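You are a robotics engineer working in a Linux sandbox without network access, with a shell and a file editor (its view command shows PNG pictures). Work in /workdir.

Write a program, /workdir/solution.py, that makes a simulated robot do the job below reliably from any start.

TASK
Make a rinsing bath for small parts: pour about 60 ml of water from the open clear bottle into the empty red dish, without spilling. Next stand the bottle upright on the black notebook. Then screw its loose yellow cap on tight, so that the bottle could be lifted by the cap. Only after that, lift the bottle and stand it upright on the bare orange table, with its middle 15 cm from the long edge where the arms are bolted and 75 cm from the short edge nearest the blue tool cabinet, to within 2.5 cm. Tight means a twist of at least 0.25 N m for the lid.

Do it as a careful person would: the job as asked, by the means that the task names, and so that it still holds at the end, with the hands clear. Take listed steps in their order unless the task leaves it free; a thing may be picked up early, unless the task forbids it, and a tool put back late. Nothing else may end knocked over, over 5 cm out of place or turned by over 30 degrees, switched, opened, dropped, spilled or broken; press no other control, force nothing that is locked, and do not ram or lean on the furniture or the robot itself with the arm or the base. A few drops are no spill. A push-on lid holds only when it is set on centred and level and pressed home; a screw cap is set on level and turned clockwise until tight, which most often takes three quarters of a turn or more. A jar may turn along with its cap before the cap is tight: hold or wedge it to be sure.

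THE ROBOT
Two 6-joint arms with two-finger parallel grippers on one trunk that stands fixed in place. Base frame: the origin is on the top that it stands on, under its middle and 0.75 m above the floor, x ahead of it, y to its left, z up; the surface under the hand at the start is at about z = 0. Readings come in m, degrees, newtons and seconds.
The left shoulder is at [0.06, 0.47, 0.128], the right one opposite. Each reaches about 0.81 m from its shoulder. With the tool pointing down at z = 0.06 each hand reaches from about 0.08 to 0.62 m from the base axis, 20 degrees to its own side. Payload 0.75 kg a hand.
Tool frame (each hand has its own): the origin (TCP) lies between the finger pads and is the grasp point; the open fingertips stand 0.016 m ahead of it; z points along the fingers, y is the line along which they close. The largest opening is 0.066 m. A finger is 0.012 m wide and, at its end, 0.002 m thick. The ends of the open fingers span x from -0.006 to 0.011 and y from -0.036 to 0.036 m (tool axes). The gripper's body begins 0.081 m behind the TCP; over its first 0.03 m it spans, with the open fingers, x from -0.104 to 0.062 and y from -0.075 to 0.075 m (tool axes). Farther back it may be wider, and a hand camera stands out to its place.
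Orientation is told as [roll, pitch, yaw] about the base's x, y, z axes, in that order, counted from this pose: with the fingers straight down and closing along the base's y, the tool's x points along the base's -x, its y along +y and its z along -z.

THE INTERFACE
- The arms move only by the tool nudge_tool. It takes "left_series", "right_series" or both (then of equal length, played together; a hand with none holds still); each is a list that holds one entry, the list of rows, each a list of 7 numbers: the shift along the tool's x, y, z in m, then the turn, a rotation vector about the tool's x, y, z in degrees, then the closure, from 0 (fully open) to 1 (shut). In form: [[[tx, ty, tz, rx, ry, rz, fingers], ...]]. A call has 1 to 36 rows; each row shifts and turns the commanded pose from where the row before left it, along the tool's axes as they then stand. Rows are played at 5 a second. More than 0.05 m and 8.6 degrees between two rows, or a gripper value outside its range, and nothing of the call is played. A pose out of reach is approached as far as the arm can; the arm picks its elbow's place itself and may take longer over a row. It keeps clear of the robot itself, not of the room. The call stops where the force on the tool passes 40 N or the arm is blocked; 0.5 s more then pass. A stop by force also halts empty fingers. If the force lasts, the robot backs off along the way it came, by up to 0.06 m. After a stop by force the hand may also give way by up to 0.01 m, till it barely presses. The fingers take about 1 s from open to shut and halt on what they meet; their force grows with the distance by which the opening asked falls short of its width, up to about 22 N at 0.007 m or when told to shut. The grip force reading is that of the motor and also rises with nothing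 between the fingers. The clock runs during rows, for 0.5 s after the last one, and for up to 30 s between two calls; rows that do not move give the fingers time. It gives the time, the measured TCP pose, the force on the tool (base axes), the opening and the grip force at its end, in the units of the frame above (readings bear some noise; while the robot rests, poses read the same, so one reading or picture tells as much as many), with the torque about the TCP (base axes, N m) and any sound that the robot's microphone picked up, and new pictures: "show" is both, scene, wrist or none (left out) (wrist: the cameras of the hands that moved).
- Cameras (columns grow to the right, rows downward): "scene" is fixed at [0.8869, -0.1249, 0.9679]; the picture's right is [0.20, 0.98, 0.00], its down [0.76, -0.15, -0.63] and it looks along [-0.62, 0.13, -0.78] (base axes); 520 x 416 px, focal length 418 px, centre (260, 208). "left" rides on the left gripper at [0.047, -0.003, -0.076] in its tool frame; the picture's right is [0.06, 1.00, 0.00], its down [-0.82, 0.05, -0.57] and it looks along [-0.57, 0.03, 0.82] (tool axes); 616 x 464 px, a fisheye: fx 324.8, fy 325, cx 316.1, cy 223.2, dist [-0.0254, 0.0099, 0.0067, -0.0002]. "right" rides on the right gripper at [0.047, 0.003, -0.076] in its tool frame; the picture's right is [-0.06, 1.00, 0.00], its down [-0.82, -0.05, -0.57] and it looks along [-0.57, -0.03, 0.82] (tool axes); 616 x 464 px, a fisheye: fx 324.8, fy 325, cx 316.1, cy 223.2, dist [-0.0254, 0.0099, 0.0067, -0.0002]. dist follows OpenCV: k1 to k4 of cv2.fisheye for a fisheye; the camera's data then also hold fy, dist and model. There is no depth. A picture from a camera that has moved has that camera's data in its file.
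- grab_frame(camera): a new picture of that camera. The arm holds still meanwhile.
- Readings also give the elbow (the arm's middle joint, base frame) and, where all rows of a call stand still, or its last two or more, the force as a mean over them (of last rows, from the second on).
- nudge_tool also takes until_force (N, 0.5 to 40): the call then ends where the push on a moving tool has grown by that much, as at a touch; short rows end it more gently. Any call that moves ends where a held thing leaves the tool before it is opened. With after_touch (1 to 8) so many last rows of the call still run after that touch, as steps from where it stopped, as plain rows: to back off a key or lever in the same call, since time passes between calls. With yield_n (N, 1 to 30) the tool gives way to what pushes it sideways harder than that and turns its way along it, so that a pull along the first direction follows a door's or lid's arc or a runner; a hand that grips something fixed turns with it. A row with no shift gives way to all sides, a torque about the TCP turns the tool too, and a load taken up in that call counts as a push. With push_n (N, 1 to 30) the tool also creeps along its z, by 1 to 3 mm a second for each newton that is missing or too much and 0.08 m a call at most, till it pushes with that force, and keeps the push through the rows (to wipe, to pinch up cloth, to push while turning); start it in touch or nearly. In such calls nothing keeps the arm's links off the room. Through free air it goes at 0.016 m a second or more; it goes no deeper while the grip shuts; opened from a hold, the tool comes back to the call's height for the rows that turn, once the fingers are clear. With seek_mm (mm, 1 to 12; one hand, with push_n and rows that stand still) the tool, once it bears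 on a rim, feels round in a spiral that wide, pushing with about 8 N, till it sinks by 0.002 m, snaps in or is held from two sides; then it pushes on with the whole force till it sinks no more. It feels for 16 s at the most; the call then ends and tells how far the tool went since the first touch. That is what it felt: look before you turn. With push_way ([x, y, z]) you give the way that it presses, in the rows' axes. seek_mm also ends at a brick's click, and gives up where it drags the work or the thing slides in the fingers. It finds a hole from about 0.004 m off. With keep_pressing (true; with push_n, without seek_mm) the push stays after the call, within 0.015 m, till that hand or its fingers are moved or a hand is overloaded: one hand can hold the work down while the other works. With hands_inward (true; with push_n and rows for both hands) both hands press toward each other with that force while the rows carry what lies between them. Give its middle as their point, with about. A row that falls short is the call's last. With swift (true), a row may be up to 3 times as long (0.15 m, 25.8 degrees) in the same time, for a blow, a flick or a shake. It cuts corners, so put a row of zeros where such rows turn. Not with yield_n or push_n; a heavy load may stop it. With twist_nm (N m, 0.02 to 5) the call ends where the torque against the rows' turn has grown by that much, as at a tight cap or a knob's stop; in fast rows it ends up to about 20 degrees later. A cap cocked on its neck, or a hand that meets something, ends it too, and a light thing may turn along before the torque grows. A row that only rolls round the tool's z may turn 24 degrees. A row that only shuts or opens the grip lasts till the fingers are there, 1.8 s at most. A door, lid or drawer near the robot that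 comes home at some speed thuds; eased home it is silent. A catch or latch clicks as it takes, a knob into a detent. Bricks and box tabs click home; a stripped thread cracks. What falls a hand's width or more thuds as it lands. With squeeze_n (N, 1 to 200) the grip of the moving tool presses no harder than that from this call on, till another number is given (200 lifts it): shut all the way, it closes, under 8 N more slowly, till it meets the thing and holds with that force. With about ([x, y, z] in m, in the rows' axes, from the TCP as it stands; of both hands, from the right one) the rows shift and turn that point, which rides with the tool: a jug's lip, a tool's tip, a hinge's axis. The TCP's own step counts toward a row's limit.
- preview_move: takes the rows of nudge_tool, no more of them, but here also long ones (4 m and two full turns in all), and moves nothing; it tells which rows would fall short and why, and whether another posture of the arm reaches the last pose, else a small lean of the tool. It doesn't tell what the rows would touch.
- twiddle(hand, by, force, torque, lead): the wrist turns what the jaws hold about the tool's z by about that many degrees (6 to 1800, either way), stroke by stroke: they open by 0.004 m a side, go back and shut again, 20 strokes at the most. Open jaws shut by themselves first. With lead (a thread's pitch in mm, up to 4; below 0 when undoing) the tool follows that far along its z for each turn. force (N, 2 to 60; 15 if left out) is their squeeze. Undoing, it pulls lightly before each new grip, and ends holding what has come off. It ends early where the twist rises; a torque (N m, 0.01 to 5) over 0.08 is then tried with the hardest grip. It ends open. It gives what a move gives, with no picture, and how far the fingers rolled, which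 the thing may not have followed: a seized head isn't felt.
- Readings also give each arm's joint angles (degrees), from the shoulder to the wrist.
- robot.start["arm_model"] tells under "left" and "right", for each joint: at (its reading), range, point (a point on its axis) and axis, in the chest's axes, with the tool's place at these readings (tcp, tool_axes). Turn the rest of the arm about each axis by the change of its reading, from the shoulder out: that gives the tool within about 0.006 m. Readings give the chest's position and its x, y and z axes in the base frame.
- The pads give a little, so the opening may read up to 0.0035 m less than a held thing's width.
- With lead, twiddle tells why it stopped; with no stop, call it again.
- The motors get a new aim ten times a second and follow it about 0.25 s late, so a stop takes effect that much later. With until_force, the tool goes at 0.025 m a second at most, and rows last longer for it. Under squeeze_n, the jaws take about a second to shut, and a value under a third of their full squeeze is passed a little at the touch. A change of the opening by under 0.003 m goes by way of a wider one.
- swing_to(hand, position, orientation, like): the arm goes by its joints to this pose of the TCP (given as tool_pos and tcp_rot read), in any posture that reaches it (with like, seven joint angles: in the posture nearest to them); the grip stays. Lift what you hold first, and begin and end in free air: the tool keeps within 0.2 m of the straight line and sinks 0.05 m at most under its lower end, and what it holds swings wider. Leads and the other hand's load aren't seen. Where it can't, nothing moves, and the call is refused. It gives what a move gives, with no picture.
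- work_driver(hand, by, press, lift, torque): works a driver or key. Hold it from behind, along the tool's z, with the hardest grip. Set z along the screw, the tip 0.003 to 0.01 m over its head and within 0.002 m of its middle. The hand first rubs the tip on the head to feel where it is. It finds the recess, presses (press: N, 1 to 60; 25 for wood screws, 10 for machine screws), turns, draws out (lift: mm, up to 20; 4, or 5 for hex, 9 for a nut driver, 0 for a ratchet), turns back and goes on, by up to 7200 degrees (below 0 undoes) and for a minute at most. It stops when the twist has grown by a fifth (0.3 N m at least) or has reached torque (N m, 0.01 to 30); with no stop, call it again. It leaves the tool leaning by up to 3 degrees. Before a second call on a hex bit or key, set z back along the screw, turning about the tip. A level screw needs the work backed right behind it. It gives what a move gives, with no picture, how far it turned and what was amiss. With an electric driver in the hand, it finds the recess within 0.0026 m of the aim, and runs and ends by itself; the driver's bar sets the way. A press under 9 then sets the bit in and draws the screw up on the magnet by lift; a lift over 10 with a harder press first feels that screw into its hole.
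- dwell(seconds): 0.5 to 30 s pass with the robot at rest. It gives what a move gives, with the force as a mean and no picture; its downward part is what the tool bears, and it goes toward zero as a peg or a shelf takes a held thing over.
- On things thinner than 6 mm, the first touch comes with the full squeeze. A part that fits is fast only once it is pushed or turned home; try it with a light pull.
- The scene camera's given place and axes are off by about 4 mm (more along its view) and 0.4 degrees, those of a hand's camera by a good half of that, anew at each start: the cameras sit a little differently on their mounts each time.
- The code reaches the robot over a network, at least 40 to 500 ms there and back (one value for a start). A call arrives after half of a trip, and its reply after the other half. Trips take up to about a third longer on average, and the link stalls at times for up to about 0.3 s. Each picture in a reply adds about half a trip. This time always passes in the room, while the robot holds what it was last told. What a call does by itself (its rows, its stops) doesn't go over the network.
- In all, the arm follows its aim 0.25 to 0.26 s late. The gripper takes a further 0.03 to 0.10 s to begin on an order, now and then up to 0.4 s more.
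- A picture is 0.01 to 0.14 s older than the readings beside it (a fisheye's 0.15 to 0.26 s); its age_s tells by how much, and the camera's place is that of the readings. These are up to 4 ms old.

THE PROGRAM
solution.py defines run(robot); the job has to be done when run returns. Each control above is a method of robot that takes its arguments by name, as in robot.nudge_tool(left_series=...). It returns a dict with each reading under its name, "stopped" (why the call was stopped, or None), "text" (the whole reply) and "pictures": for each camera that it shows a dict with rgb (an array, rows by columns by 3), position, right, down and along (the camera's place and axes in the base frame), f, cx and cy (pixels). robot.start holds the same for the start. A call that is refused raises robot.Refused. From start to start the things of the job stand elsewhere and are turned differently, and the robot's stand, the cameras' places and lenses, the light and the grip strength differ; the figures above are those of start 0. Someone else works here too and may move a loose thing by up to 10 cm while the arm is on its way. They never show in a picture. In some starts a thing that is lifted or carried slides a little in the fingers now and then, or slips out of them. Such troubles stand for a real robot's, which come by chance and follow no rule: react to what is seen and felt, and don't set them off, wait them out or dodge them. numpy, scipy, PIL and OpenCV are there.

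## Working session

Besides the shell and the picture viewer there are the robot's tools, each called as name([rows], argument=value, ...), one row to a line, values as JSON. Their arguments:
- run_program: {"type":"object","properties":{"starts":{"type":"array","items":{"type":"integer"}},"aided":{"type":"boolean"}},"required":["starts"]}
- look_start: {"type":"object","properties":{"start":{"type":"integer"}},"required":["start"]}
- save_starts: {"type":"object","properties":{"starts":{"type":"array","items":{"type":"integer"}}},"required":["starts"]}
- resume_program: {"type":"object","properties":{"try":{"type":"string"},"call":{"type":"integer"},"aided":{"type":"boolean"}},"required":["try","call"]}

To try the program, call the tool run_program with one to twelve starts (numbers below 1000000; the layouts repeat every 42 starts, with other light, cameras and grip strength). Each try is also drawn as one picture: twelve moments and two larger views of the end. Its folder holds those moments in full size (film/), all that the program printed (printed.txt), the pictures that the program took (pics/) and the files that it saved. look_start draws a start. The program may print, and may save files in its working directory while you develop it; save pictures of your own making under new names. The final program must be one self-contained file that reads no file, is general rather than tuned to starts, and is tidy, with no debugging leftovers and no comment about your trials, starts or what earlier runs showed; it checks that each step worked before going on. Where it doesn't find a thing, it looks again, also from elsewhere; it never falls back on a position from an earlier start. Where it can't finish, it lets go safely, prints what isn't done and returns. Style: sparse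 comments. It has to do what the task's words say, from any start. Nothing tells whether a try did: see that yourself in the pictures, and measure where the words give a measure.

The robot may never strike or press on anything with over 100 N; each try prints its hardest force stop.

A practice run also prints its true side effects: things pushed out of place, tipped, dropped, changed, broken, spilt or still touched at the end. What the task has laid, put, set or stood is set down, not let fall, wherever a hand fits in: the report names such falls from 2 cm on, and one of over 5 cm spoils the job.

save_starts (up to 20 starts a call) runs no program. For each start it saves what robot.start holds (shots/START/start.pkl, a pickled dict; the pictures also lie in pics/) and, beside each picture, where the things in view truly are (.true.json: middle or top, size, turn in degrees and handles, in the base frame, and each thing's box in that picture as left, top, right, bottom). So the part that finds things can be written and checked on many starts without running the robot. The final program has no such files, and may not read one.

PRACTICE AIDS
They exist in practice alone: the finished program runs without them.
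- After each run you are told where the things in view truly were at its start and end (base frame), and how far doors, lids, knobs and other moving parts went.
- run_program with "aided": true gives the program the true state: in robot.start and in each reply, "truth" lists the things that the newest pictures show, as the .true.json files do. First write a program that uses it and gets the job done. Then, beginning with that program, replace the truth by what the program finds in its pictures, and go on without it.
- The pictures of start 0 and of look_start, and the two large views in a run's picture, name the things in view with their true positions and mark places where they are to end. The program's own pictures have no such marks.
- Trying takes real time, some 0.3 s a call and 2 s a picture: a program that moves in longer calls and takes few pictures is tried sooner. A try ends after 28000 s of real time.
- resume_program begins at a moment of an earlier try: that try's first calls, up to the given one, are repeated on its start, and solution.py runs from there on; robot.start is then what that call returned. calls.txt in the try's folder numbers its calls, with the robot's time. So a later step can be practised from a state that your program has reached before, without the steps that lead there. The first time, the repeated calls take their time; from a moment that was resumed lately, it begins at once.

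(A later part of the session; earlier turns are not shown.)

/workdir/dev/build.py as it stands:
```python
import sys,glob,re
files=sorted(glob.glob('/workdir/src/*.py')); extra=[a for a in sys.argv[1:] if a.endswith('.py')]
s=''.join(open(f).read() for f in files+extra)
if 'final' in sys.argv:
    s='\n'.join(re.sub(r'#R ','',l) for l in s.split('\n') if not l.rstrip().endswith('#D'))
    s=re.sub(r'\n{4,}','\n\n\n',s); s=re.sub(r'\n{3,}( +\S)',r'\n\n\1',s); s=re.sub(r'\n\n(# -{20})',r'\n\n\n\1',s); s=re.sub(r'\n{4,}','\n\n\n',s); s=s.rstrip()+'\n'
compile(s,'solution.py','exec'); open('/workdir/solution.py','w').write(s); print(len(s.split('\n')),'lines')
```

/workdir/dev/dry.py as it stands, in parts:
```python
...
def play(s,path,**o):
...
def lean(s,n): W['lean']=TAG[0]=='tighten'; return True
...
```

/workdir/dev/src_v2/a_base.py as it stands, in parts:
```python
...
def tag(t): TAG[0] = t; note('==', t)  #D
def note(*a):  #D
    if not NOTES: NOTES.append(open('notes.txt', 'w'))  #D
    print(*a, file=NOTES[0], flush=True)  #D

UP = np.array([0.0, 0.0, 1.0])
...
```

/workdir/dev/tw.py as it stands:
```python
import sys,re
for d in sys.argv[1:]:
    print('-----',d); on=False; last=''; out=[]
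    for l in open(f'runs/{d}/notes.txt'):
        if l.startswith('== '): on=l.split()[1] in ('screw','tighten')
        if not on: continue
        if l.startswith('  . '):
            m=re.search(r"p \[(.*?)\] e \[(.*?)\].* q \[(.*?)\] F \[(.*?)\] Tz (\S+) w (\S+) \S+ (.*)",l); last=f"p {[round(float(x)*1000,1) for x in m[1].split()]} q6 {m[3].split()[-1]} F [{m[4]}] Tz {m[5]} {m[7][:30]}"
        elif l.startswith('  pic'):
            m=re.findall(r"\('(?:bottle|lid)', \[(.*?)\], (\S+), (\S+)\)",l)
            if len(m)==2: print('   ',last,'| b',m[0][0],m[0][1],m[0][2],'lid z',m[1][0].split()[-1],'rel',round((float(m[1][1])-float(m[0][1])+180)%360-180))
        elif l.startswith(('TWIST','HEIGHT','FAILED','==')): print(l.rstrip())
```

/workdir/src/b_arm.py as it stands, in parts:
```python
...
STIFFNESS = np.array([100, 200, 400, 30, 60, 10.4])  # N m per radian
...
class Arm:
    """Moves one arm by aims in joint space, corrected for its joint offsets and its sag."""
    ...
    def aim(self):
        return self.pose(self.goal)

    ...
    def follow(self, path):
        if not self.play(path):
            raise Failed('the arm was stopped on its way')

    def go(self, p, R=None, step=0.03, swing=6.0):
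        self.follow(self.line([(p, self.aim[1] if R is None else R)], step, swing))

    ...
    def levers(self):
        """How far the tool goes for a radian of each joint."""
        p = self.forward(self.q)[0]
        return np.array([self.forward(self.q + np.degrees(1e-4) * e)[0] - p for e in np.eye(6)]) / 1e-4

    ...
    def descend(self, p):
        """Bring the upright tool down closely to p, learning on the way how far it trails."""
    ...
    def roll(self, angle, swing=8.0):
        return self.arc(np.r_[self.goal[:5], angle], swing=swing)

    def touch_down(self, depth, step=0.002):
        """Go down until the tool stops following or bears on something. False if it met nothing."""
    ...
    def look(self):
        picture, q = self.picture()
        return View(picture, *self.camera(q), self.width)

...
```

View /workdir/dev/v.png

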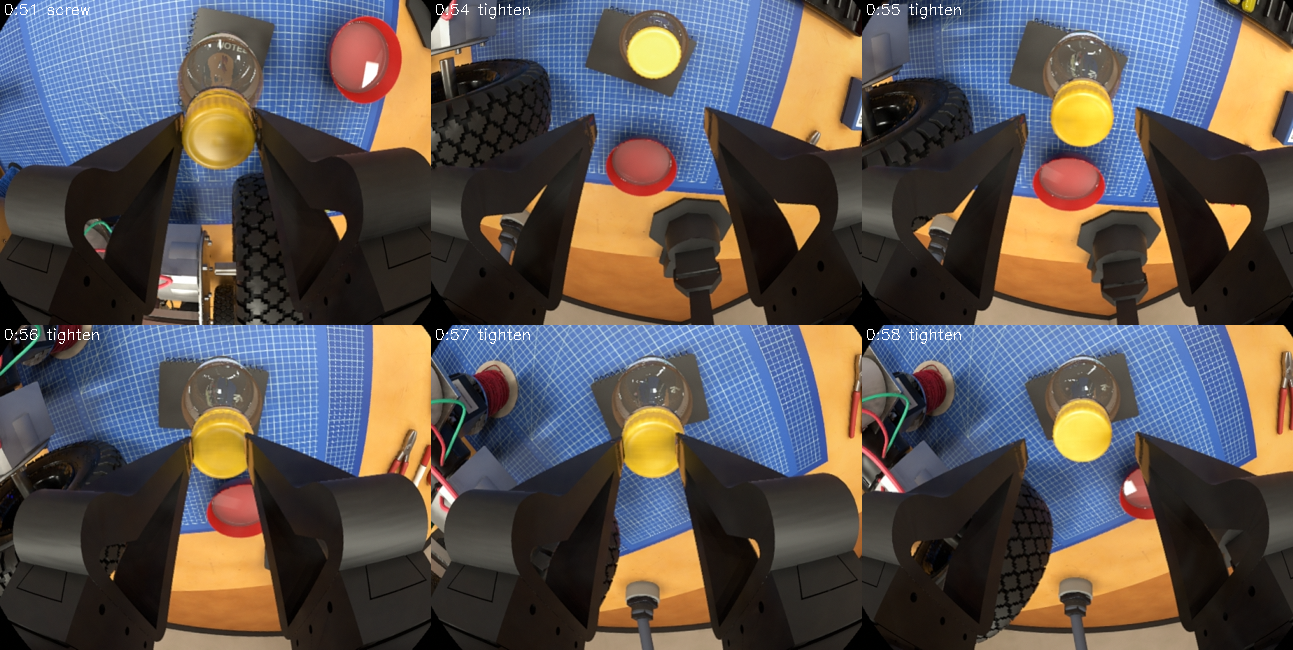

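```bash
cd /workdir && sed -n "/== tighten/,/^TWIST/p" runs/027_start13/notes.txt | grep "^  \. " | head -22 | sed -E "s/ q \[[^]]*\]//" | cut -c1-120 | tail -14; awk '$0 ~ / 3(4[0-9]|5[0-6])\.[0-9]/' runs/027_start13/calls.txt | cut -c1-100 | head -20; tail -2 runs/027_start13/calls.txt | cut -c1-200
```

```text
  . 1 r t 336.8 p [ 0.4358 -0.3758  0.2562] e [0.1 0.6 1. ] [-0.1 -0.1  0.2] F [2.6, -0.5, 7.3] Tz -0.01 w 0.0495 0.2 
  . 1 r t 337.7 p [ 0.4355 -0.3746  0.2552] e [ 0.4 -0.5  2. ] [-0.1 -0.1  0.2] F [5.3, 0.8, 7.8] Tz -0.05 w 0.0495 0.0 
  . 1 r t 338.6 p [ 0.4356 -0.3743  0.2549] e [ 0.2 -0.8  2.3] [ 0.  -0.1 -0.1] F [1.2, 0.6, 5.0] Tz -0.03 w 0.0495 0.1 
  . 1 r t 339.5 p [ 0.4356 -0.3743  0.2547] e [ 0.2 -0.8  2.5] [ 0.  -0.1 -0.1] F [0.2, -0.5, 3.7] Tz -0.03 w 0.0495 0.0
  . 1 r t 340.4 p [ 0.4357 -0.3741  0.2546] e [ 0.1 -1.   2.7] [-0.2 -0.1 -0.1] F [0.8, 1.2, 2.8] Tz -0.05 w 0.0495 0.1 
  . 1 r t 341.4 p [ 0.4358 -0.3745  0.2544] e [-0.  -0.6  2.9] [-0.2 -0.2 -0.1] F [-1.7, 1.1, 0.9] Tz -0.01 w 0.0495 0.0
  . 1 r t 342.3 p [ 0.4358 -0.3746  0.2543] e [-0.  -0.5  3. ] [-0.2 -0.2 -0.1] F [-9.9, -1.5, -5.4] Tz -0.04 w 0.0495 0
  . 1 r t 343.2 p [ 0.4359 -0.3749  0.2543] e [-0.1 -0.2  3. ] [-0.1 -0.2  0.1] F [1.9, -0.7, 4.1] Tz 0.05 w 0.0495 0.1 
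  . 1 r t 344.8 p [ 0.436  -0.3754  0.2545] e [-0.1  0.3  2.8] [ 0.  -0.2  0.1] F [0.7, 1.6, 2.3] Tz -0.02 w 0.0235 0.2 
  . 2 r t 346.0 p [ 0.4355 -0.3757  0.254 ] e [0.3 0.6 3.2] [ 0.1 -0.5  0. ] F [1.7, 0.4, 2.2] Tz 0.02 w 0.0235 0.1 
  . 2 r t 347.2 p [ 0.4359 -0.376   0.2538] e [-0.   0.8  3.4] [-0.  -0.4 -0. ] F [-8.2, -1.8, -3.9] Tz 0.02 w 0.0235 0.
  . 2 r t 348.3 p [ 0.4361 -0.3763  0.2539] e [-0.2  1.1  3.3] [ 0.  -0.4  0.2] F [-5.0, -0.5, -2.9] Tz 0.07 w 0.0235 0.
  . 1 r t 349.2 p [ 0.4362 -0.3766  0.2537] e [-0.3  1.4  1.5] [ 0.  -0.4  0.2] F [-0.4, 0.8, 3.7] Tz 0.02 w 0.0235 0.1 
  . 1 r t 350.1 p [ 0.4368 -0.3766  0.2517] e [-1.   1.4  1.6] [ 0.1 -0.3  0.2] F [5.1, 1.2, 8.0] Tz 0.01 w 0.0235 0.0 
205 340.4 s nudge_tool
206 341.4 s nudge_tool
207 342.3 s nudge_tool
208 343.2 s nudge_tool
209 343.4 s grab_frame
210 344.8 s nudge_tool
211 346.0 s nudge_tool
212 347.2 s nudge_tool
213 348.3 s nudge_tool
214 349.2 s nudge_tool
215 350.1 s nudge_tool
216 351.1 s nudge_tool
217 352.0 s nudge_tool
218 352.9 s nudge_tool
219 353.8 s nudge_tool
220 354.0 s grab_frame
221 355.2 s nudge_tool
333 482.0 s nudge_tool
334 483.3 s nudge_tool
```

```bash
cd /workdir && cat > dev/exp16.py <<'EOF'

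def run(robot):
    arm = Arm(robot, 'right'); arm.closure = 0.65; tag('tighten')
    top = arm.aim[0].copy()
    for X, P in ((0.1, 12), (0.15, 14), (0.2, 16), (0.25, 16), (0.25, 19), (0.3, 19), (0.3, 22), (0.35, 22)):
        arm.descend(top + UP * 0.001)
        arm.follow(arm.roll(-160, 4))
        arm.touch_down(0.018, 0.0015)
        give = (arm.levers()[:, 2] ** 2 / STIFFNESS).sum()
        lag = (arm.p - arm.aim[0])[2] / give
        ok = arm.lean(P)
        if ok: ok = arm.play(arm.roll(arm.goal[5] + 30, 1), twist_nm=X)
        note('TWIST', X, P, round(lag, 1), arm.reply['stopped'], arm.q[5].round(1))
        arm.look()
        arm.trim[:] = 0
        arm.go(top + UP * 0.01, step=0.005)
EOF
python dev/build.py dev/exp16.py
```

```text
1269 lines
```

resume_program(try="027_start13", call=213, aided=true)

```text
start 13: the program ran to its end; ended at 571 s after 140 calls; force stops 0; side effects: none; picture: runs/028_start13/film.png
truly, at the start (base frame, m): water bottle middle [0.01, -0.17, 0.107], turned 26.0 degrees; red parts dish middle [0.264, -0.432, 0.023], turned 69.0 degrees; notebook middle [0.45, -0.377, 0.013], turned -131.0 degrees; table front strip top [0.04, 0.15, 0.0], turned -90.0 degrees; front port wheel middle [0.455, 0.376, 0.144], turned to -0.0 degrees (shut 0.0, open 360.0); rear port wheel middle [0.404, -0.09, 0.178], turned to -0.0 degrees (shut 0.0, open 360.0); mouse cord middle [0.387, 0.45, 0.006]; lid middle [0.08, -0.3, 0.007], turned -90.0 degrees; mouse scroll wheel middle [0.365, 0.244, 0.025], turned to 0.0 degrees (shut 0.0, open 360.0); small cutting mat middle [0.49, -0.276, 0.005], turned -89.0 degrees; pendant reverse key middle [0.306, 0.741, 0.033], slid to -0.0 (shut 0.0, open 0.002);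 computer mouse middle [0.357, 0.213, 0.019], turned -106.0 degrees; pendant power knob middle [0.259, 0.764, 0.037], turned to 0.0 degrees (shut 0.0, open 90.0); pendant spin key middle [0.302, 0.77, 0.033], slid to -0.0 (shut 0.0, open 0.002); radio pendant middle [0.327, 0.774, 0.015], turned -82.0 degrees; pendant forward key middle [0.298, 0.8, 0.033], slid to -0.0 (shut 0.0, open 0.002)
truly, at the end (base frame, m): water bottle middle [0.443, -0.371, 0.125], turned 157.0 degrees; red parts dish middle [0.263, -0.432, 0.023], turned 69.0 degrees; notebook middle [0.448, -0.377, 0.013], turned -132.0 degrees; table front strip top [0.04, 0.15, 0.0], turned -90.0 degrees; lid middle [0.443, -0.371, 0.229], turned -27.0 degrees; front port wheel middle [0.455, 0.376, 0.144], turned to -0.0 degrees (shut 0.0, open 360.0); small cutting mat middle [0.49, -0.276, 0.005], turned -89.0 degrees; rear port wheel middle [0.404, -0.09, 0.178], turned to -0.0 degrees (shut 0.0, open 360.0); mouse cord middle [0.387, 0.45, 0.006]; large cutting mat middle [0.625, -0.259, 0.002], turned -89.0 degrees; short cross screwdriver middle [0.696, -0.527, 0.017], turned -3.0 degrees; mouse scroll wheel middle [0.365, 0.244, 0.025], turned to 0.0 degrees (shut 0.0, open 360.0); green wire spool middle [0.572, 0.375, 0.056], turned -90.0 degrees; pendant reverse key middle [0.306, 0.741, 0.033], slid to -0.0 (shut 0.0, open 0.002); red wire spool middle [0.617, -0.097, 0.046], turned -90.0 degrees; computer mouse middle [0.357, 0.213, 0.019], turned -106.0 degrees
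truly, parts that move: front port wheel turns from 0 (shut) to 360 (open) degrees: -0 at the start, -0 to -0 on the way, -0 at the end; rear port wheel turns from 0 (shut) to 360 (open) degrees: -0 at the start, -0 to -0 on the way, -0 at the end; mouse scroll wheel turns from 0 (shut) to 360 (open) degrees: 0 at the start, 0 to 0 on the way, 0 at the end; pendant reverse key slides from 0 (shut) to 2 (open) mm: -0 at the start, -0 to -0 on the way, -0 at the end; pendant power knob turns from 0 (shut) to 90 (open) degrees: 0 at the start, 0 to 0 on the way, 0 at the end; pendant spin key slides from 0 (shut) to 2 (open) mm: -0 at the start, -0 to -0 on the way, -0 at the end; pendant forward key slides from 0 (shut) to 2 (open) mm: -0 at the start, -0 to -0 on the way, -0 at the end; drill chuck turns from 0 (shut) to 360 (open) degrees: -0 at the start, -0 to -0 on the way, -0 at the end
```

```bash
cd /workdir && python dev/tw.py 028_start13 | cut -c1-190; grep -h -B3 "^TWIST" runs/028_start13/notes.txt | grep "^  \." | sed -E "s/ q \[[^]]*\]//" | cut -c1-130
```

```text
----- 028_start13
== tighten
TWIST 0.1 12 -1.8 None -130.6
    p [447.4, -379.5, 251.7] q6 -130.6 F [2.1, 1.4, 11.9] Tz 0.1  | b 0.449, -0.384, 0.125 -107.0 0 lid z 0.229 rel 178
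TWIST 0.15 14 -1.7 None -130.6
    p [449.3, -378.4, 251.4] q6 -130.6 F [6.3, 2.2, 17.7] Tz 0.19  | b 0.446, -0.382, 0.125 -131.0 0 lid z 0.229 rel 175
TWIST 0.2 16 -1.7 None -130.3
    p [446.7, -378.3, 251.5] q6 -130.3 F [-7.4, -1.8, 6.8] Tz 0.12  | b 0.444, -0.381, 0.125 -150.0 0 lid z 0.229 rel 175
TWIST 0.25 16 -1.8 None -130.7
    p [446.3, -376.5, 251.5] q6 -130.7 F [2.6, 2.4, 16.9] Tz 0.14  | b 0.444, -0.379, 0.125 -166.0 0 lid z 0.229 rel 175
TWIST 0.25 19 2.4 None -130.5
    p [447.3, -376.9, 251.2] q6 -130.5 F [-4.0, -0.6, 13.4] Tz 0.14  | b 0.444, -0.375, 0.125 178.0 0 lid z 0.229 rel 175
TWIST 0.3 19 -1.8 None -130.6
    p [447.2, -376.7, 251.3] q6 -130.6 F [2.9, 1.3, 21.6] Tz 0.14  | b 0.445, -0.374, 0.126 171.0 1 lid z 0.229 rel 175
TWIST 0.3 22 -2.0 None -130.5
    p [447.7, -376.3, 251.0] q6 -130.5 F [-3.2, 0.0, 19.1] Tz 0.13  | b 0.446, -0.372, 0.126 162.0 1 lid z 0.229 rel 175
TWIST 0.35 22 -1.2 None -130.5
    p [445.9, -379.1, 251.0] q6 -130.5 F [-7.6, -2.2, 14.6] Tz 0.17  | b 0.443, -0.371, 0.125 158.0 0 lid z 0.229 rel 175
  . 1 r t 362.5 p [ 0.4499 -0.3803  0.2523] e [0.4 0.2 1.9] [-0.  -0.8 -0. ] F [16.3, 5.2, 11.6] Tz -0.03 w 0.0236 0.0 
  . 2 r t 363.6 p [ 0.4487 -0.3804  0.2517] e [1.6 0.3 2.5] [-0.1 -0.7 -0. ] F [14.0, 4.1, 20.3] Tz -0.01 w 0.0236 0.0 
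  . 31 r t 376.1 p [ 0.4474 -0.3795  0.2517] e [ 2.9 -0.6  2.5] [-0.1 -0.9 -0.7] F [2.1, 1.4, 11.9] Tz 0.1 w 0.0235 0.8 
  . 1 r t 393.4 p [ 0.4512 -0.3792  0.2524] e [-0.9 -0.9  1.8] [0.2 0.2 0.3] F [15.3, 3.4, 11.1] Tz -0.02 w 0.0236 0.0 
  . 2 r t 394.6 p [ 0.4505 -0.3791  0.2517] e [-0.2 -1.   2.5] [0.1 0.2 0.2] F [3.7, 0.1, 14.5] Tz -0.05 w 0.0236 0.0 
  . 31 r t 405.5 p [ 0.4493 -0.3784  0.2514] e [ 1.  -1.7  2.8] [ 0.2  0.  -1. ] F [6.3, 2.2, 17.7] Tz 0.19 w 0.0236 0.0 
  . 1 r t 419.1 p [ 0.4499 -0.3802  0.2524] e [0.4 0.1 1.8] [ 0.1 -0.7  0.3] F [15.7, 4.7, 9.8] Tz -0.04 w 0.0236 0.0 
  . 2 r t 420.3 p [ 0.4491 -0.3799  0.2514] e [ 1.2 -0.2  2.8] [ 0.1 -0.7  0.2] F [4.5, 0.3, 14.0] Tz -0.08 w 0.0236 0.7 
  . 31 r t 432.0 p [ 0.4467 -0.3783  0.2515] e [ 3.6 -1.8  2.7] [-0.1 -1.  -0.6] F [-7.4, -1.8, 6.8] Tz 0.12 w 0.0236 0.8 
  . 1 r t 448.4 p [ 0.4485 -0.3792  0.2523] e [ 1.8 -0.9  1.9] [ 0.  -1.1  0.1] F [15.3, 3.5, 12.1] Tz -0.02 w 0.0236 0.1 
  . 2 r t 449.7 p [ 0.4483 -0.3794  0.2515] e [ 2.  -0.7  2.7] [ 0.  -1.   0.1] F [10.5, 2.1, 20.9] Tz 0.08 w 0.0236 0.2 
  . 31 r t 459.5 p [ 0.4463 -0.3765  0.2515] e [ 4.  -3.6  2.7] [-0.4 -1.2 -1.1] F [2.6, 2.4, 16.9] Tz 0.14 w 0.0235 0.6 
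  . 1 r t 482.3 p [ 0.4509 -0.3795  0.2522] e [-0.6 -0.6 -2.5] [-0.1  0.4  0.3] F [15.1, 2.3, 12.1] Tz -0.05 w 0.0232 0.1 
  . 2 r t 483.4 p [ 0.4504 -0.3793  0.2514] e [-0.1 -0.8 -1.7] [-0.2  0.4  0.2] F [13.5, 1.6, 25.5] Tz -0.04 w 0.0232 0.0 
  . 31 r t 494.0 p [ 0.4473 -0.3769  0.2512] e [ 3.  -3.2 -1.5] [-0.6 -0.2 -0.8] F [-4.0, -0.6, 13.4] Tz 0.14 w 0.0251 3.9 
  . 1 r t 508.8 p [ 0.4492 -0.3803  0.2523] e [1.1 0.2 1.9] [ 0.3 -0.8  0.1] F [16.2, 3.0, 12.5] Tz 0.0 w 0.0237 0.0 
  . 2 r t 509.9 p [ 0.4486 -0.3802  0.2513] e [1.7 0.1 2.9] [ 0.1 -0.9  0.1] F [1.6, -0.2, 16.2] Tz 0.04 w 0.0233 0.1 
  . 31 r t 517.6 p [ 0.4472 -0.3767  0.2513] e [ 3.1 -3.4  2.9] [-0.2 -1.  -1. ] F [2.9, 1.3, 21.6] Tz 0.14 w 0.0238 0.3 
  . 1 r t 535.1 p [ 0.45   -0.3798  0.2521] e [ 0.3 -0.3  2.1] [ 0.  -0.1  0.1] F [15.3, 4.6, 12.5] Tz -0.03 w 0.0234 0.1 
  . 2 r t 536.2 p [ 0.4498 -0.3796  0.251 ] e [ 0.5 -0.5  3.2] [-0.4 -0.3  0.2] F [2.6, -0.8, 20.9] Tz -0.02 w 0.0232 0.0 
  . 31 r t 545.1 p [ 0.4477 -0.3763  0.251 ] e [ 2.6 -3.8  3.2] [-0.5 -0.6 -0.9] F [-3.2, 0.0, 19.1] Tz 0.13 w 0.0236 0.6 
  . 1 r t 560.7 p [ 0.4481 -0.3801  0.253 ] e [ 2.2 -0.   1.2] [ 0.5 -0.7  0.3] F [10.9, 1.6, 8.9] Tz -0.08 w 0.0237 0.0 
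  . 2 r t 561.9 p [ 0.448  -0.3808  0.2519] e [2.3 0.7 2.3] [ 0.2 -0.7  0.2] F [6.1, 0.9, 24.6] Tz -0.09 w 0.0231 0.2 
  . 31 r t 569.2 p [ 0.4459 -0.3791  0.251 ] e [ 4.4 -1.   3.2] [ 0.3 -1.2 -0.7] F [-7.6, -2.2, 14.6] Tz 0.17 w 0.0235 0.1 
```

```bash
cd /workdir && for f in dev/exp{7,8,9,10,11}.py; do echo "--- $f"; grep -v "^$" $f | tail -22 | cut -c1-150; done | head -90; grep -n "^HEIGHT" -B2 runs/027_start13/notes.txt | head -3 | cut -c1-100; grep -n "grab" runs/027_start13/calls.txt | sed -n 40,48p
```

```text
--- dev/exp7.py
def run(robot):
    a = Arm(robot, [0, 0.25, -0.79, -0.24, 2.7, -0.96], [0.0059, -0.0012, -0.0018]); a.say('start')
    for want in ([0.0015, 0, 0], [0, 0.0015, 0], [0, -0.001, 0], [0, 0, 0]):
        want = np.array(want) + UP * 0.0125
        for k in range(5):
            c, b = look(a, 'align'); e = want - (c - b)
            if np.hypot(e[0], e[1]) < 0.0004 and abs(e[2]) < 0.002 and k: break
            q = a.solve(a.aim[0] + e, a.aim[1]); qb = a.solve(a.aim[0] + e + UP * 0.012 + way(110) * 0.008, a.aim[1])
            a.play([qb, qb, (qb + q) / 2, q]); a.say('moved')
        p = a.aim[0]
        a.go(p - UP * 0.005, v=0.002); a.say('down5'); look(a, 'down5')
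        a.go(p - UP * 0.009, v=0.002); a.say('down9'); a.grab(tag='down9')
        if np.any(want[:2]): a.go(p + UP * 0.002, v=0.003)
--- dev/exp8.py
def run(robot):
    a = Arm(robot, [0, 0.25, -0.79, -0.24, 2.7, -0.96], [0.0059, -0.0012, -0.0018]); a.say('start')
    a.grip(0.35); a.say('open')
    a.go(a.aim[0] + UP * 0.012, v=0.004); a.settle()
    AX = np.array([-0.0008, -0.0014, 0.0155])
    for k in range(4):
        c, b = look(a, 'centre', False); e = c - a.p - a.R @ AX
        if np.linalg.norm(e) < 0.0007: break
        q = a.solve(a.aim[0] + e, a.aim[1]); qb = a.solve(a.aim[0] + e + UP * 0.012 + way(110) * 0.004, a.aim[1])
        a.play([qb, qb, (qb + q) / 2, q]); a.say('moved')
    a.grip(1); a.say('shut'); look(a, 'shut', False); z0 = a.p[2]
    for k in range(10):
        d = robot.nudge_tool(right_series=[[[0, 0, 0, 0, 0, 6, 1]] * 5], push_n=5, twist_nm=0.35); a.take(d); a.say(f'turn {k}'); a.grab(tag='turn')
        if a.p[2] < z0 - 0.009: break
--- dev/exp9.py
    AX = np.array([-0.0008, -0.0014, 0.0155])
    a.go(a.aim[0] + UP * 0.012, v=0.004); a.go(a.p + UP * 0.004, tool_R(180, 90), v=0.004); a.settle(3)
    for k in range(5):
        c = look2(a, 'centre'); e = c - a.p - a.R @ AX
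        if np.linalg.norm(e[:2]) < 0.0005 and abs(e[2]) < 0.001: break
        q = a.solve(a.aim[0] + e * (0.8 if k else 1), a.aim[1]); qb = a.solve(a.aim[0] + e + UP * 0.012 + way(110) * 0.004, a.aim[1])
        a.play([qb, qb, (qb + q) / 2, q]); a.say('moved')
    a.grip(1); a.say('shut'); look2(a, 'shut'); z0 = a.p[2]; c0 = a.corr.copy()
    push = np.degrees(a.kin.jac(a.q)[2] * -1 / KP); note('push', push)
    def press(P):
        a.corr = c0 + push * P; a.play([a.aq] * 2); a.say(f'press {P}')
    def turn(d):
        q = a.aq.copy(); q[5] += d; a.play(a.arc(q, w=3)); a.say('turn'); a.grab(tag='turn')
    press(4); turn(30)
    for k in range(8): turn(30)
    for P in (8, 12, 16, 20, 24): press(P)
    a.grab(tag='pressed')
    for k in range(8):
        turn(6)
        if a.p[2] < z0 - 0.009: break
    for P in (16, 8, 0): press(P)
    a.grip(0.25); a.say('open'); look2(a, 'end')
--- dev/exp10.py
def run(robot):
    a = Arm(robot, [0, 0.25, -0.79, -0.24, 2.7, -0.96], [0.0059, -0.0012, -0.0018]); a.say('start'); a.g = 0.25
    AX = np.array([-0.0008, -0.0014, 0.0155])
    q = a.solve(a.p + UP * 0.012, tool_R(180, 90), np.r_[a.aq[:5], -150]); q[5] = -155
    a.play(a.arc(q, w=8)); a.settle(2)
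    for k in range(5):
        c = look2(a, 'centre'); e = c - a.p - a.R @ AX
        if np.linalg.norm(e[:2]) < 0.0005 and abs(e[2]) < 0.001: break
        q = a.solve(a.aim[0] + e * (0.8 if k else 1), a.aim[1]); qb = a.solve(a.aim[0] + e + UP * 0.012 + way(110) * 0.004, a.aim[1])
        a.play([qb, qb, (qb + q) / 2, q]); a.say('moved')
    a.grip(1); a.say('shut'); z0 = a.p[2]; c0 = a.corr.copy(); p0 = a.p.copy()
    push = np.degrees(a.kin.jac(a.q)[2] * -1 / KP); note('push', push)
    def press(P):
        a.corr = c0 + push * P; a.play([a.aq] * 2); note('drift', np.round((a.p - p0) * 1000, 1)); a.say(f'press {P}')
    def turn(d):
        q = a.aq.copy(); q[5] += d; a.play(a.arc(q, w=2), twist_nm=0.3); note('drift', np.round((a.p - p0) * 1000, 1)); a.say('turn'); a.grab(tag='tur
    for P in (10, 20, 26): press(P)
    for k in range(12):
        turn(25 if k < 3 else 12)
        if a.p[2] < z0 - 0.009 or a.d['stopped']: break
    a.dwell(1); a.say('dwell')
    a.grip(0.25); a.say('open'); look2(a, 'end')
--- dev/exp11.py
def run(robot):
    a = Arm(robot, [0, 0.25, -0.79, -0.24, 2.7, -0.96], [0.0059, -0.0012, -0.0018]); a.say('start'); p0 = a.p.copy()
    def turn(step, n, **kw):
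        a.take(robot.nudge_tool(right_series=[[[0, 0, 0, 0, 0, step, 1]] * n], **kw)); note('drift', np.round((a.p - p0) * 1000, 1), kw); a.say('turn'
    turn(0, 5, push_n=15, keep_pressing=True)
    turn(7, 10, push_n=15, keep_pressing=True)
    turn(0, 8, push_n=30, keep_pressing=True)
    for tw in (0.15, 0.2, 0.25, 0.3, 0.35):
        turn(3, 12, push_n=30, twist_nm=tw, keep_pressing=True)
        if a.p[2] < p0[2] - 0.009: break
        a.take(robot.dwell(seconds=1)); a.say('dwell')
    a.take(robot.nudge_tool(right_series=[[[0, 0, 0, 0, 0, 0, 0.25]]])); a.say('open'); look2(a, 'end')
380-  . 1 r t 295.6 p [ 0.4371 -0.3733  0.2429] e [-0.2  0.1 -5.8] [-0.1  0.9 -0.5] q [  14.4    5. 
381-  pic 48 right ('bottle', [0.45, -0.381, 0.126], -72.0, 0) ('lid', [0.449, -0.381, 0.232], -8.0,
382:HEIGHT [-0.4 -0.4  6.4]
131:131 245.4 s grab_frame
133:133 247.7 s grab_frame
135:135 250.6 s grab_frame
138:138 256.9 s grab_frame
139:139 257.3 s grab_frame
142:142 259.4 s grab_frame
144:144 263.5 s grab_frame
146:146 267.9 s grab_frame
158:158 279.8 s grab_frame
```

```bash
cd /workdir && for r in 014 015 016; do echo "--- $r"; ls runs/${r}_start0 | tr '\n' ' '; echo; cat runs/${r}_start0/notes.txt runs/${r}_start0/printed.txt 2>/dev/null | grep -E "^(press|turn|shut)" | sed -E "s/ q \[[^]]*\]//; s/ e \[[^]]*\] \[[^]]*\]//" | cut -c1-130 | tail -14; done
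```

```text
--- 014
calls.pkl calls.txt film film.png log.pkl notes.txt pics printed.txt solution.py 
press 16 t 350.1 p [ 0.4562 -0.3129  0.2397] aim-p [-1.  -1.9  8.6] [ 0.1 -1.3 -0. ] F [12.   6.3 21.4] T [-0.16, 0.25, 0.06] w 0.
press 20 t 351.4 p [ 0.4547 -0.3135  0.2396] aim-p [ 0.5 -1.3  8.6] [ 0.2 -1.5 -0. ] F [ 9.8  4.5 23.6] T [-0.08, 0.28, -0.04] w 0
press 24 t 352.9 p [ 0.4548 -0.3134  0.2391] aim-p [ 0.5 -1.3  9.2] [ 0.2 -1.5 -0. ] F [ 6.9  3.6 24.2] T [0.19, -0.11, -0.02] w 0
turn t 355.2 p [ 0.4542 -0.3129  0.2391] aim-p [ 1.1 -1.8  9.2] [ 0.3 -1.6 -0.2] F [ 3.8  2.1 23. ] T [0.19, -0.1, 0.08] w 0.0303 
turn t 357.6 p [ 0.4539 -0.313   0.2386] aim-p [ 1.3 -1.7  9.7] [ 0.3 -1.7 -0.4] F [ 1.7  1.6 20.3] T [0.19, -0.16, 0.09] w 0.0303
turn t 359.8 p [ 0.4539 -0.313   0.2386] aim-p [ 1.3 -1.7  9.7] [ 0.3 -1.7 -0.3] F [-2.5  2.  16.4] T [0.3, -0.38, 0.05] w 0.0303 
turn t 362.2 p [ 0.4536 -0.3131  0.2386] aim-p [ 1.7 -1.6  9.7] [ 0.3 -1.8 -0.2] F [-2.7  0.  16.5] T [0.3, -0.42, 0.06] w 0.0303 
turn t 364.5 p [ 0.4533 -0.3132  0.2381] aim-p [ 1.9 -1.5 10.2] [ 0.4 -1.9 -0.5] F [-5.4  0.1 15.2] T [-0.07, -0.13, 0.05] w 0.030
turn t 366.8 p [ 0.4531 -0.3129  0.2386] aim-p [ 2.1 -1.8  9.6] [ 0.3 -1.9 -0.6] F [-2.6  1.2 16.5] T [0.26, -0.35, 0.05] w 0.0303
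turn t 369.1 p [ 0.453  -0.3134  0.2381] aim-p [ 2.3 -1.4 10.2] [ 0.4 -2.  -0.2] F [ 0.9  1.  19.4] T [0.1, 0.36, 0.05] w 0.0303 2
turn t 371.4 p [ 0.4529 -0.313   0.2381] aim-p [ 2.4 -1.7 10.1] [ 0.3 -2.  -0.6] F [ 1.3  2.8 21.8] T [-0.09, 0.09, 0.08] w 0.0303
press 16 t 373.6 p [ 0.4529 -0.313   0.2381] aim-p [ 2.4 -1.7 10.1] [ 0.3 -2.  -0.5] F [-5.8 -2.   8.2] T [0.07, 0.27, 0.02] w 0.0
press 8 t 375.0 p [ 0.4535 -0.3128  0.2386] aim-p [ 1.8 -1.9  9.7] [ 0.2 -1.8 -0.5] F [-8.6 -2.1 -0.2] T [-0.11, 0.32, 0.05] w 0.0
press 0 t 376.4 p [ 0.4556 -0.3135  0.2417] aim-p [-0.3 -1.2  6.6] [ 0.2 -1.2 -0.2] F [-13.4  -5.2  -4.5] T [0.1, 0.0, 0.04] w 0.0
--- 015
calls.pkl calls.txt film film.png log.pkl notes.txt pics printed.txt solution.py 
press 20 t 400.3 p [ 0.4567 -0.313   0.2386] aim-p [-0.3 -1.   0.3] [ 0.  -0.3 -0.2] F [ 3.8  2.6 14.1] T [0.01, -0.28, -0.06] w 0
press 26 t 401.7 p [ 0.4563 -0.3132  0.2383] aim-p [ 0.1 -0.9  0.6] [ 0.  -0.3 -0.2] F [11.3  6.9 27.5] T [-0.2, 0.41, -0.03] w 0.
turn t 405.4 p [ 0.456  -0.3129  0.2385] aim-p [ 0.4 -1.1  0.4] [-0.1 -0.2 -0.8] F [-2.4 -0.6 14.9] T [0.22, -0.07, 0.11] w 0.0304
turn t 409.7 p [ 0.4557 -0.313   0.2375] aim-p [ 0.7 -1.   1.3] [ 0.1 -0.6 -0.9] F [ 9.1  3.4 25.3] T [-0.13, 0.4, 0.09] w 0.0304 
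turn t 414.0 p [ 0.456  -0.3137  0.237 ] aim-p [ 0.4 -0.3  1.9] [ 0.1 -0.6 -0.8] F [ 0.8  1.3 17.4] T [0.07, 0.09, 0.05] w 0.0304 
turn t 417.1 p [ 0.456  -0.3137  0.237 ] aim-p [ 0.4 -0.3  1.9] [ 0.1 -0.6 -0.7] F [ 6.3  1.9 21.8] T [0.02, 0.05, 0.05] w 0.0304 
turn t 420.3 p [ 0.4557 -0.3138  0.2365] aim-p [ 0.6 -0.2  2.4] [ 0.1 -0.7 -1.6] F [-1.2 -1.1 15.9] T [0.08, -0.1, 0.23] w 0.0305 
turn t 423.4 p [ 0.4554 -0.3139  0.2365] aim-p [ 1.  -0.1  2.4] [ 0.1 -0.8 -1.5] F [ 1.1  0.2 16.8] T [0.13, -0.19, 0.21] w 0.0305
turn t 426.5 p [ 0.4548 -0.3142  0.2365] aim-p [1.6 0.2 2.4] [ 0.2 -1.  -1.6] F [-0.2 -0.4 17.9] T [-0.22, 0.12, 0.21] w 0.0304 21
turn t 429.6 p [ 0.4548 -0.3137  0.2358] aim-p [ 1.6 -0.3  3.1] [ 0.3 -1.  -1.5] F [-9.3 -3.9  9.3] T [0.18, -0.36, 0.21] w 0.0301
turn t 432.6 p [ 0.4552 -0.3136  0.2361] aim-p [ 1.2 -0.4  2.8] [ 0.3 -1.  -1.7] F [ 0.8  0.8 18.1] T [-0.22, 0.38, 0.22] w 0.0301
turn t 435.7 p [ 0.4553 -0.3136  0.2356] aim-p [ 1.1 -0.4  3.3] [ 0.3 -1.  -1.4] F [ 7.1  2.5 22.8] T [-0.23, 0.47, 0.24] w 0.0301
turn t 438.9 p [ 0.4553 -0.3144  0.2351] aim-p [1.1 0.3 3.8] [ 0.4 -1.1 -1.9] F [10.2  3.5 25.2] T [-0.26, 0.48, 0.21] w 0.0301 21
turn t 442.0 p [ 0.4551 -0.3136  0.2358] aim-p [ 1.3 -0.4  3.1] [ 0.3 -0.9 -1.6] F [ 0.3  0.5 17.4] T [-0.15, 0.35, 0.22] w 0.0301
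--- 016
calls.txt film film.png log.pkl notes.txt pics printed.txt solution.py 
turn t 399.5 p [ 0.4566 -0.3134  0.2387] aim-p [0.6 0.3 0.2] [-1.1  2.7 -0. ] F [11.1  5.2 19.4] T [-0.36, 0.49, -0.05] w 0.0304 2
turn t 403.2 p [ 0.4566 -0.3134  0.2342] aim-p [0.6 0.2 4.7] [-3.2  2.4 69.6] F [ 9.9  4.8 25.8] T [-0.27, 0.51, 0.09] w 0.0304 22
turn t 406.5 p [ 0.4582 -0.3127  0.2181] aim-p [-1.  -0.4 20.8] [-4.1  3.  70.1] F [ 5.3  2.2 31.5] T [-0.39, 0.86, -0.06] w 0.028
turn t 411.1 p [ 0.4598 -0.3133  0.2168] aim-p [-2.6  0.1 22.1] [-8.4  4.5 84.5] F [-3.3 -1.2  7.7] T [-0.02, 0.69, 0.01] w 0.0299
```

```bash
cd /workdir && cat > dev/exp16.py <<'EOF'

def run(robot):
    arm = Arm(robot, 'right'); arm.closure = 0.65; tag('tighten')
    top = arm.aim[0].copy() + UP * 0.003
    def press(P):
        arm.trim[:] = 0
        arm.descend(top)
        arm.touch_down(0.018, 0.0015)
        give = (arm.levers()[:, 2] ** 2 / STIFFNESS).sum()
        note('TWIST lag', round((arm.p - arm.aim[0])[2] / give, 1), arm.load)
        arm.lean(P - 8); return arm.lean(8)
    def step(d):
        q = np.r_[arm.goal[:5], arm.goal[5] + d]
        ok = arm.play([q] * 4); note('TWIST  lag6', (arm.sent - arm.q)[5].round(2), arm.twist); arm.look(); return ok
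    def lift():
        arm.trim[:] = 0; arm.go(top + UP * 0.01, step=0.005)
    press(24)
    for d in [3] * 8 + [-1] * 5 + [-3] * 7:
        if not step(d): break
    for X in (0.15, 0.2, 0.25):
        lift(); ok = press(24)
        if ok: ok = arm.play(arm.roll(arm.goal[5] + 26, 1), twist_nm=X)
        note('TWIST', X, arm.reply['stopped'], arm.q[5].round(1))
        arm.look()
        lift(); press(22); arm.play(arm.roll(arm.goal[5] - 18, 2)); arm.look()
    lift()
EOF
python dev/build.py dev/exp16.py
```

```text
1279 lines
```

resume_program(try="027_start13", call=213, aided=true)

```text
start 13: the program ran to its end; ended at 525 s after 155 calls; force stops 0; side effects: none; picture: runs/029_start13/film.png
truly, at the start (base frame, m): water bottle middle [0.01, -0.17, 0.107], turned 26.0 degrees; red parts dish middle [0.264, -0.432, 0.023], turned 69.0 degrees; notebook middle [0.45, -0.377, 0.013], turned -131.0 degrees; table front strip top [0.04, 0.15, 0.0], turned -90.0 degrees; front port wheel middle [0.455, 0.376, 0.144], turned to -0.0 degrees (shut 0.0, open 360.0); rear port wheel middle [0.404, -0.09, 0.178], turned to -0.0 degrees (shut 0.0, open 360.0); mouse cord middle [0.387, 0.45, 0.006]; lid middle [0.08, -0.3, 0.007], turned -90.0 degrees; mouse scroll wheel middle [0.365, 0.244, 0.025], turned to 0.0 degrees (shut 0.0, open 360.0); small cutting mat middle [0.49, -0.276, 0.005], turned -89.0 degrees; pendant reverse key middle [0.306, 0.741, 0.033], slid to -0.0 (shut 0.0, open 0.002); computer mouse middle [0.357, 0.213, 0.019], turned -106.0 degrees; pendant power knob middle [0.259, 0.764, 0.037], turned to 0.0 degrees (shut 0.0, open 90.0); pendant spin key middle [0.302, 0.77, 0.033], slid to -0.0 (shut 0.0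, open 0.002); radio pendant middle [0.327, 0.774, 0.015], turned -82.0 degrees; pendant forward key middle [0.298, 0.8, 0.033], slid to -0.0 (shut 0.0, open 0.002)
truly, at the end (base frame, m): water bottle middle [0.437, -0.37, 0.125], turned -100.0 degrees; red parts dish middle [0.263, -0.432, 0.023], turned 69.0 degrees; notebook middle [0.446, -0.377, 0.013], turned -131.0 degrees; table front strip top [0.04, 0.15, 0.0], turned -90.0 degrees; lid middle [0.437, -0.37, 0.229], turned 73.0 degrees; front port wheel middle [0.455, 0.376, 0.144], turned to -0.0 degrees (shut 0.0, open 360.0); small cutting mat middle [0.489, -0.276, 0.005], turned -89.0 degrees; rear port wheel middle [0.404, -0.09, 0.178], turned to -0.0 degrees (shut 0.0, open 360.0); mouse cord middle [0.387, 0.45, 0.006]; large cutting mat middle [0.625, -0.259, 0.002], turned -89.0 degrees; short cross screwdriver middle [0.696, -0.527, 0.017], turned -3.0 degrees; medium flat screwdriver middle [0.709, -0.557, 0.017], turned -3.0 degrees; mouse scroll wheel middle [0.365, 0.244, 0.025], turned to 0.0 degrees (shut 0.0, open 360.0); pendant reverse key middle [0.306, 0.741, 0.033], slid to -0.0 (shut 0.0, open 0.002); red wire spool middle [0.617, -0.097, 0.046], turned -90.0 degrees; computer mouse middle [0.357, 0.213, 0.019], turned -106.0 degrees
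truly, parts that move: front port wheel turns from 0 (shut) to 360 (open) degrees: -0 at the start, -0 to -0 on the way, -0 at the end; rear port wheel turns from 0 (shut) to 360 (open) degrees: -0 at the start, -0 to -0 on the way, -0 at the end; mouse scroll wheel turns from 0 (shut) to 360 (open) degrees: 0 at the start, 0 to 0 on the way, 0 at the end; pendant reverse key slides from 0 (shut) to 2 (open) mm: -0 at the start, -0 to -0 on the way, -0 at the end; pendant power knob turns from 0 (shut) to 90 (open) degrees: 0 at the start, 0 to 0 on the way, 0 at the end; pendant spin key slides from 0 (shut) to 2 (open) mm: -0 at the start, -0 to -0 on the way, -0 at the end; pendant forward key slides from 0 (shut) to 2 (open) mm: -0 at the start, -0 to -0 on the way, -0 at the end
```

```bash
cd /workdir && python dev/tw.py 029_start13 | sed -E "s/lid z [0-9.]* //" | awk '/lag6/{printf "%s ", $3; next} {print}' | cut -c1-170
```

```text
----- 029_start13
== tighten
TWIST lag -2.2 10.5
0.42     p [448.6, -380.2, 251.1] q6 -150.2 F [4.7, -0.1, 22.7] Tz 0.13  | b 0.448, -0.382, 0.125 -94.0 0 rel 176
0.63     p [448.4, -380.1, 251.1] q6 -147.4 F [4.3, -0.2, 22.8] Tz 0.15  | b 0.448, -0.382, 0.125 -95.0 0 rel 175
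0.42     p [447.8, -380.2, 251.1] q6 -144.2 F [-5.1, -2.4, 15.0] Tz 0.12  | b 0.447, -0.383, 0.125 -97.0 0 rel 174
0.42     p [447.7, -380.2, 251.1] q6 -141.2 F [-3.4, -1.6, 15.6] Tz 0.16  | b 0.447, -0.383, 0.125 -100.0 0 rel 174
0.81     p [447.6, -380.8, 251.3] q6 -138.6 F [1.6, 0.2, 22.3] Tz 0.14  | b 0.447, -0.383, 0.125 -102.0 0 rel 174
0.32     p [447.7, -380.4, 251.2] q6 -135.1 F [6.3, 0.4, 27.7] Tz 0.16  | b 0.447, -0.383, 0.125 -105.0 0 rel 173
0.73     p [447.5, -379.8, 250.9] q6 -132.5 F [4.8, 0.7, 26.6] Tz 0.11  | b 0.447, -0.382, 0.125 -107.0 0 rel 173
0.32     p [447.3, -379.6, 250.9] q6 -129.1 F [-2.3, 0.5, 19.8] Tz 0.13  | b 0.447, -0.382, 0.125 -108.0 0 rel 172
-0.49     p [446.6, -379.4, 251.1] q6 -129.3 F [-5.4, -0.5, 15.9] Tz -0.06  | b 0.446, -0.382, 0.125 -108.0 0 rel 172
-0.59     p [447.1, -379.4, 251.1] q6 -130.2 F [7.7, 2.2, 26.6] Tz -0.1  | b 0.446, -0.382, 0.125 -108.0 0 rel 172
-0.59     p [446.5, -379.4, 251.0] q6 -131.2 F [-9.7, -1.3, 12.5] Tz -0.12  | b 0.446, -0.382, 0.125 -107.0 0 rel 172
-0.7     p [446.9, -379.5, 251.1] q6 -132.1 F [3.0, 1.4, 22.7] Tz -0.1  | b 0.446, -0.382, 0.125 -107.0 0 rel 172
-0.78     p [447.0, -379.7, 251.0] q6 -133. F [-2.1, -0.8, 19.2] Tz -0.05  | b 0.446, -0.382, 0.125 -107.0 0 rel 173
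-0.48     p [447.1, -380.1, 251.0] q6 -136.3 F [-0.3, -1.0, 20.1] Tz -0.11  | b 0.446, -0.382, 0.125 -106.0 0 rel 172
-0.75     p [447.2, -379.9, 251.0] q6 -139. F [3.4, 0.7, 23.2] Tz -0.14  | b 0.446, -0.382, 0.125 -105.0 0 rel 172
-0.74     p [446.9, -379.9, 251.0] q6 -142. F [-9.3, -2.9, 11.4] Tz -0.09  | b 0.446, -0.382, 0.125 -104.0 0 rel 172
-0.71     p [447.1, -380.2, 251.0] q6 -145.1 F [-0.9, -1.0, 18.6] Tz -0.1  | b 0.445, -0.381, 0.125 -104.0 0 rel 173
-0.9     p [447.5, -380.5, 250.9] q6 -147.9 F [9.2, 0.7, 28.8] Tz -0.13  | b 0.445, -0.381, 0.125 -102.0 0 rel 172
-1.04     p [447.6, -380.5, 250.9] q6 -150.7 F [5.2, 0.2, 25.3] Tz -0.12  | b 0.445, -0.381, 0.125 -101.0 0 rel 172
-0.87     p [447.4, -379.7, 250.9] q6 -153.9 F [-5.2, -0.7, 15.5] Tz -0.1  | b 0.445, -0.38, 0.125 -98.0 0 rel 172
TWIST lag -1.1 11.3
TWIST 0.15 stopped in row 4 (right hand): the torque grew by the amount asked; the commanded pose is now the measured one -152.8
    p [448.1, -380.8, 251.8] q6 -152.8 F [-1.6, 0.0, 1.3] Tz -0.05 stopped in row 4 (right hand): | b 0.444, -0.381, 0.125 -100.0 0 rel 172
TWIST lag -2.6 10.6
    p [448.1, -378.7, 251.1] q6 -169.7 F [5.5, 2.1, 21.6] Tz -0.14  | b 0.441, -0.379, 0.125 -90.0 0 rel 172
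TWIST lag -1.4 15.3
TWIST 0.2 None -145.6
    p [446.6, -376.1, 250.5] q6 -145.6 F [4.0, 1.6, 30.1] Tz 0.19  | b 0.441, -0.375, 0.125 -100.0 1 rel 172
TWIST lag -4.1 13.3
    p [449.1, -378.6, 250.8] q6 -161.7 F [-1.2, -0.7, 18.9] Tz -0.14  | b 0.438, -0.374, 0.126 -97.0 1 rel 173
TWIST lag -1.5 13.6
TWIST 0.25 None -137.6
    p [448.1, -376.0, 250.4] q6 -137.6 F [5.4, 0.6, 31.3] Tz 0.17  | b 0.44, -0.372, 0.125 -103.0 1 rel 172
TWIST lag -1.6 14.9
    p [449.7, -378.3, 250.7] q6 -153.8 F [7.2, 2.4, 29.8] Tz -0.19  | b 0.436, -0.37, 0.126 -100.0 1 rel 173
```

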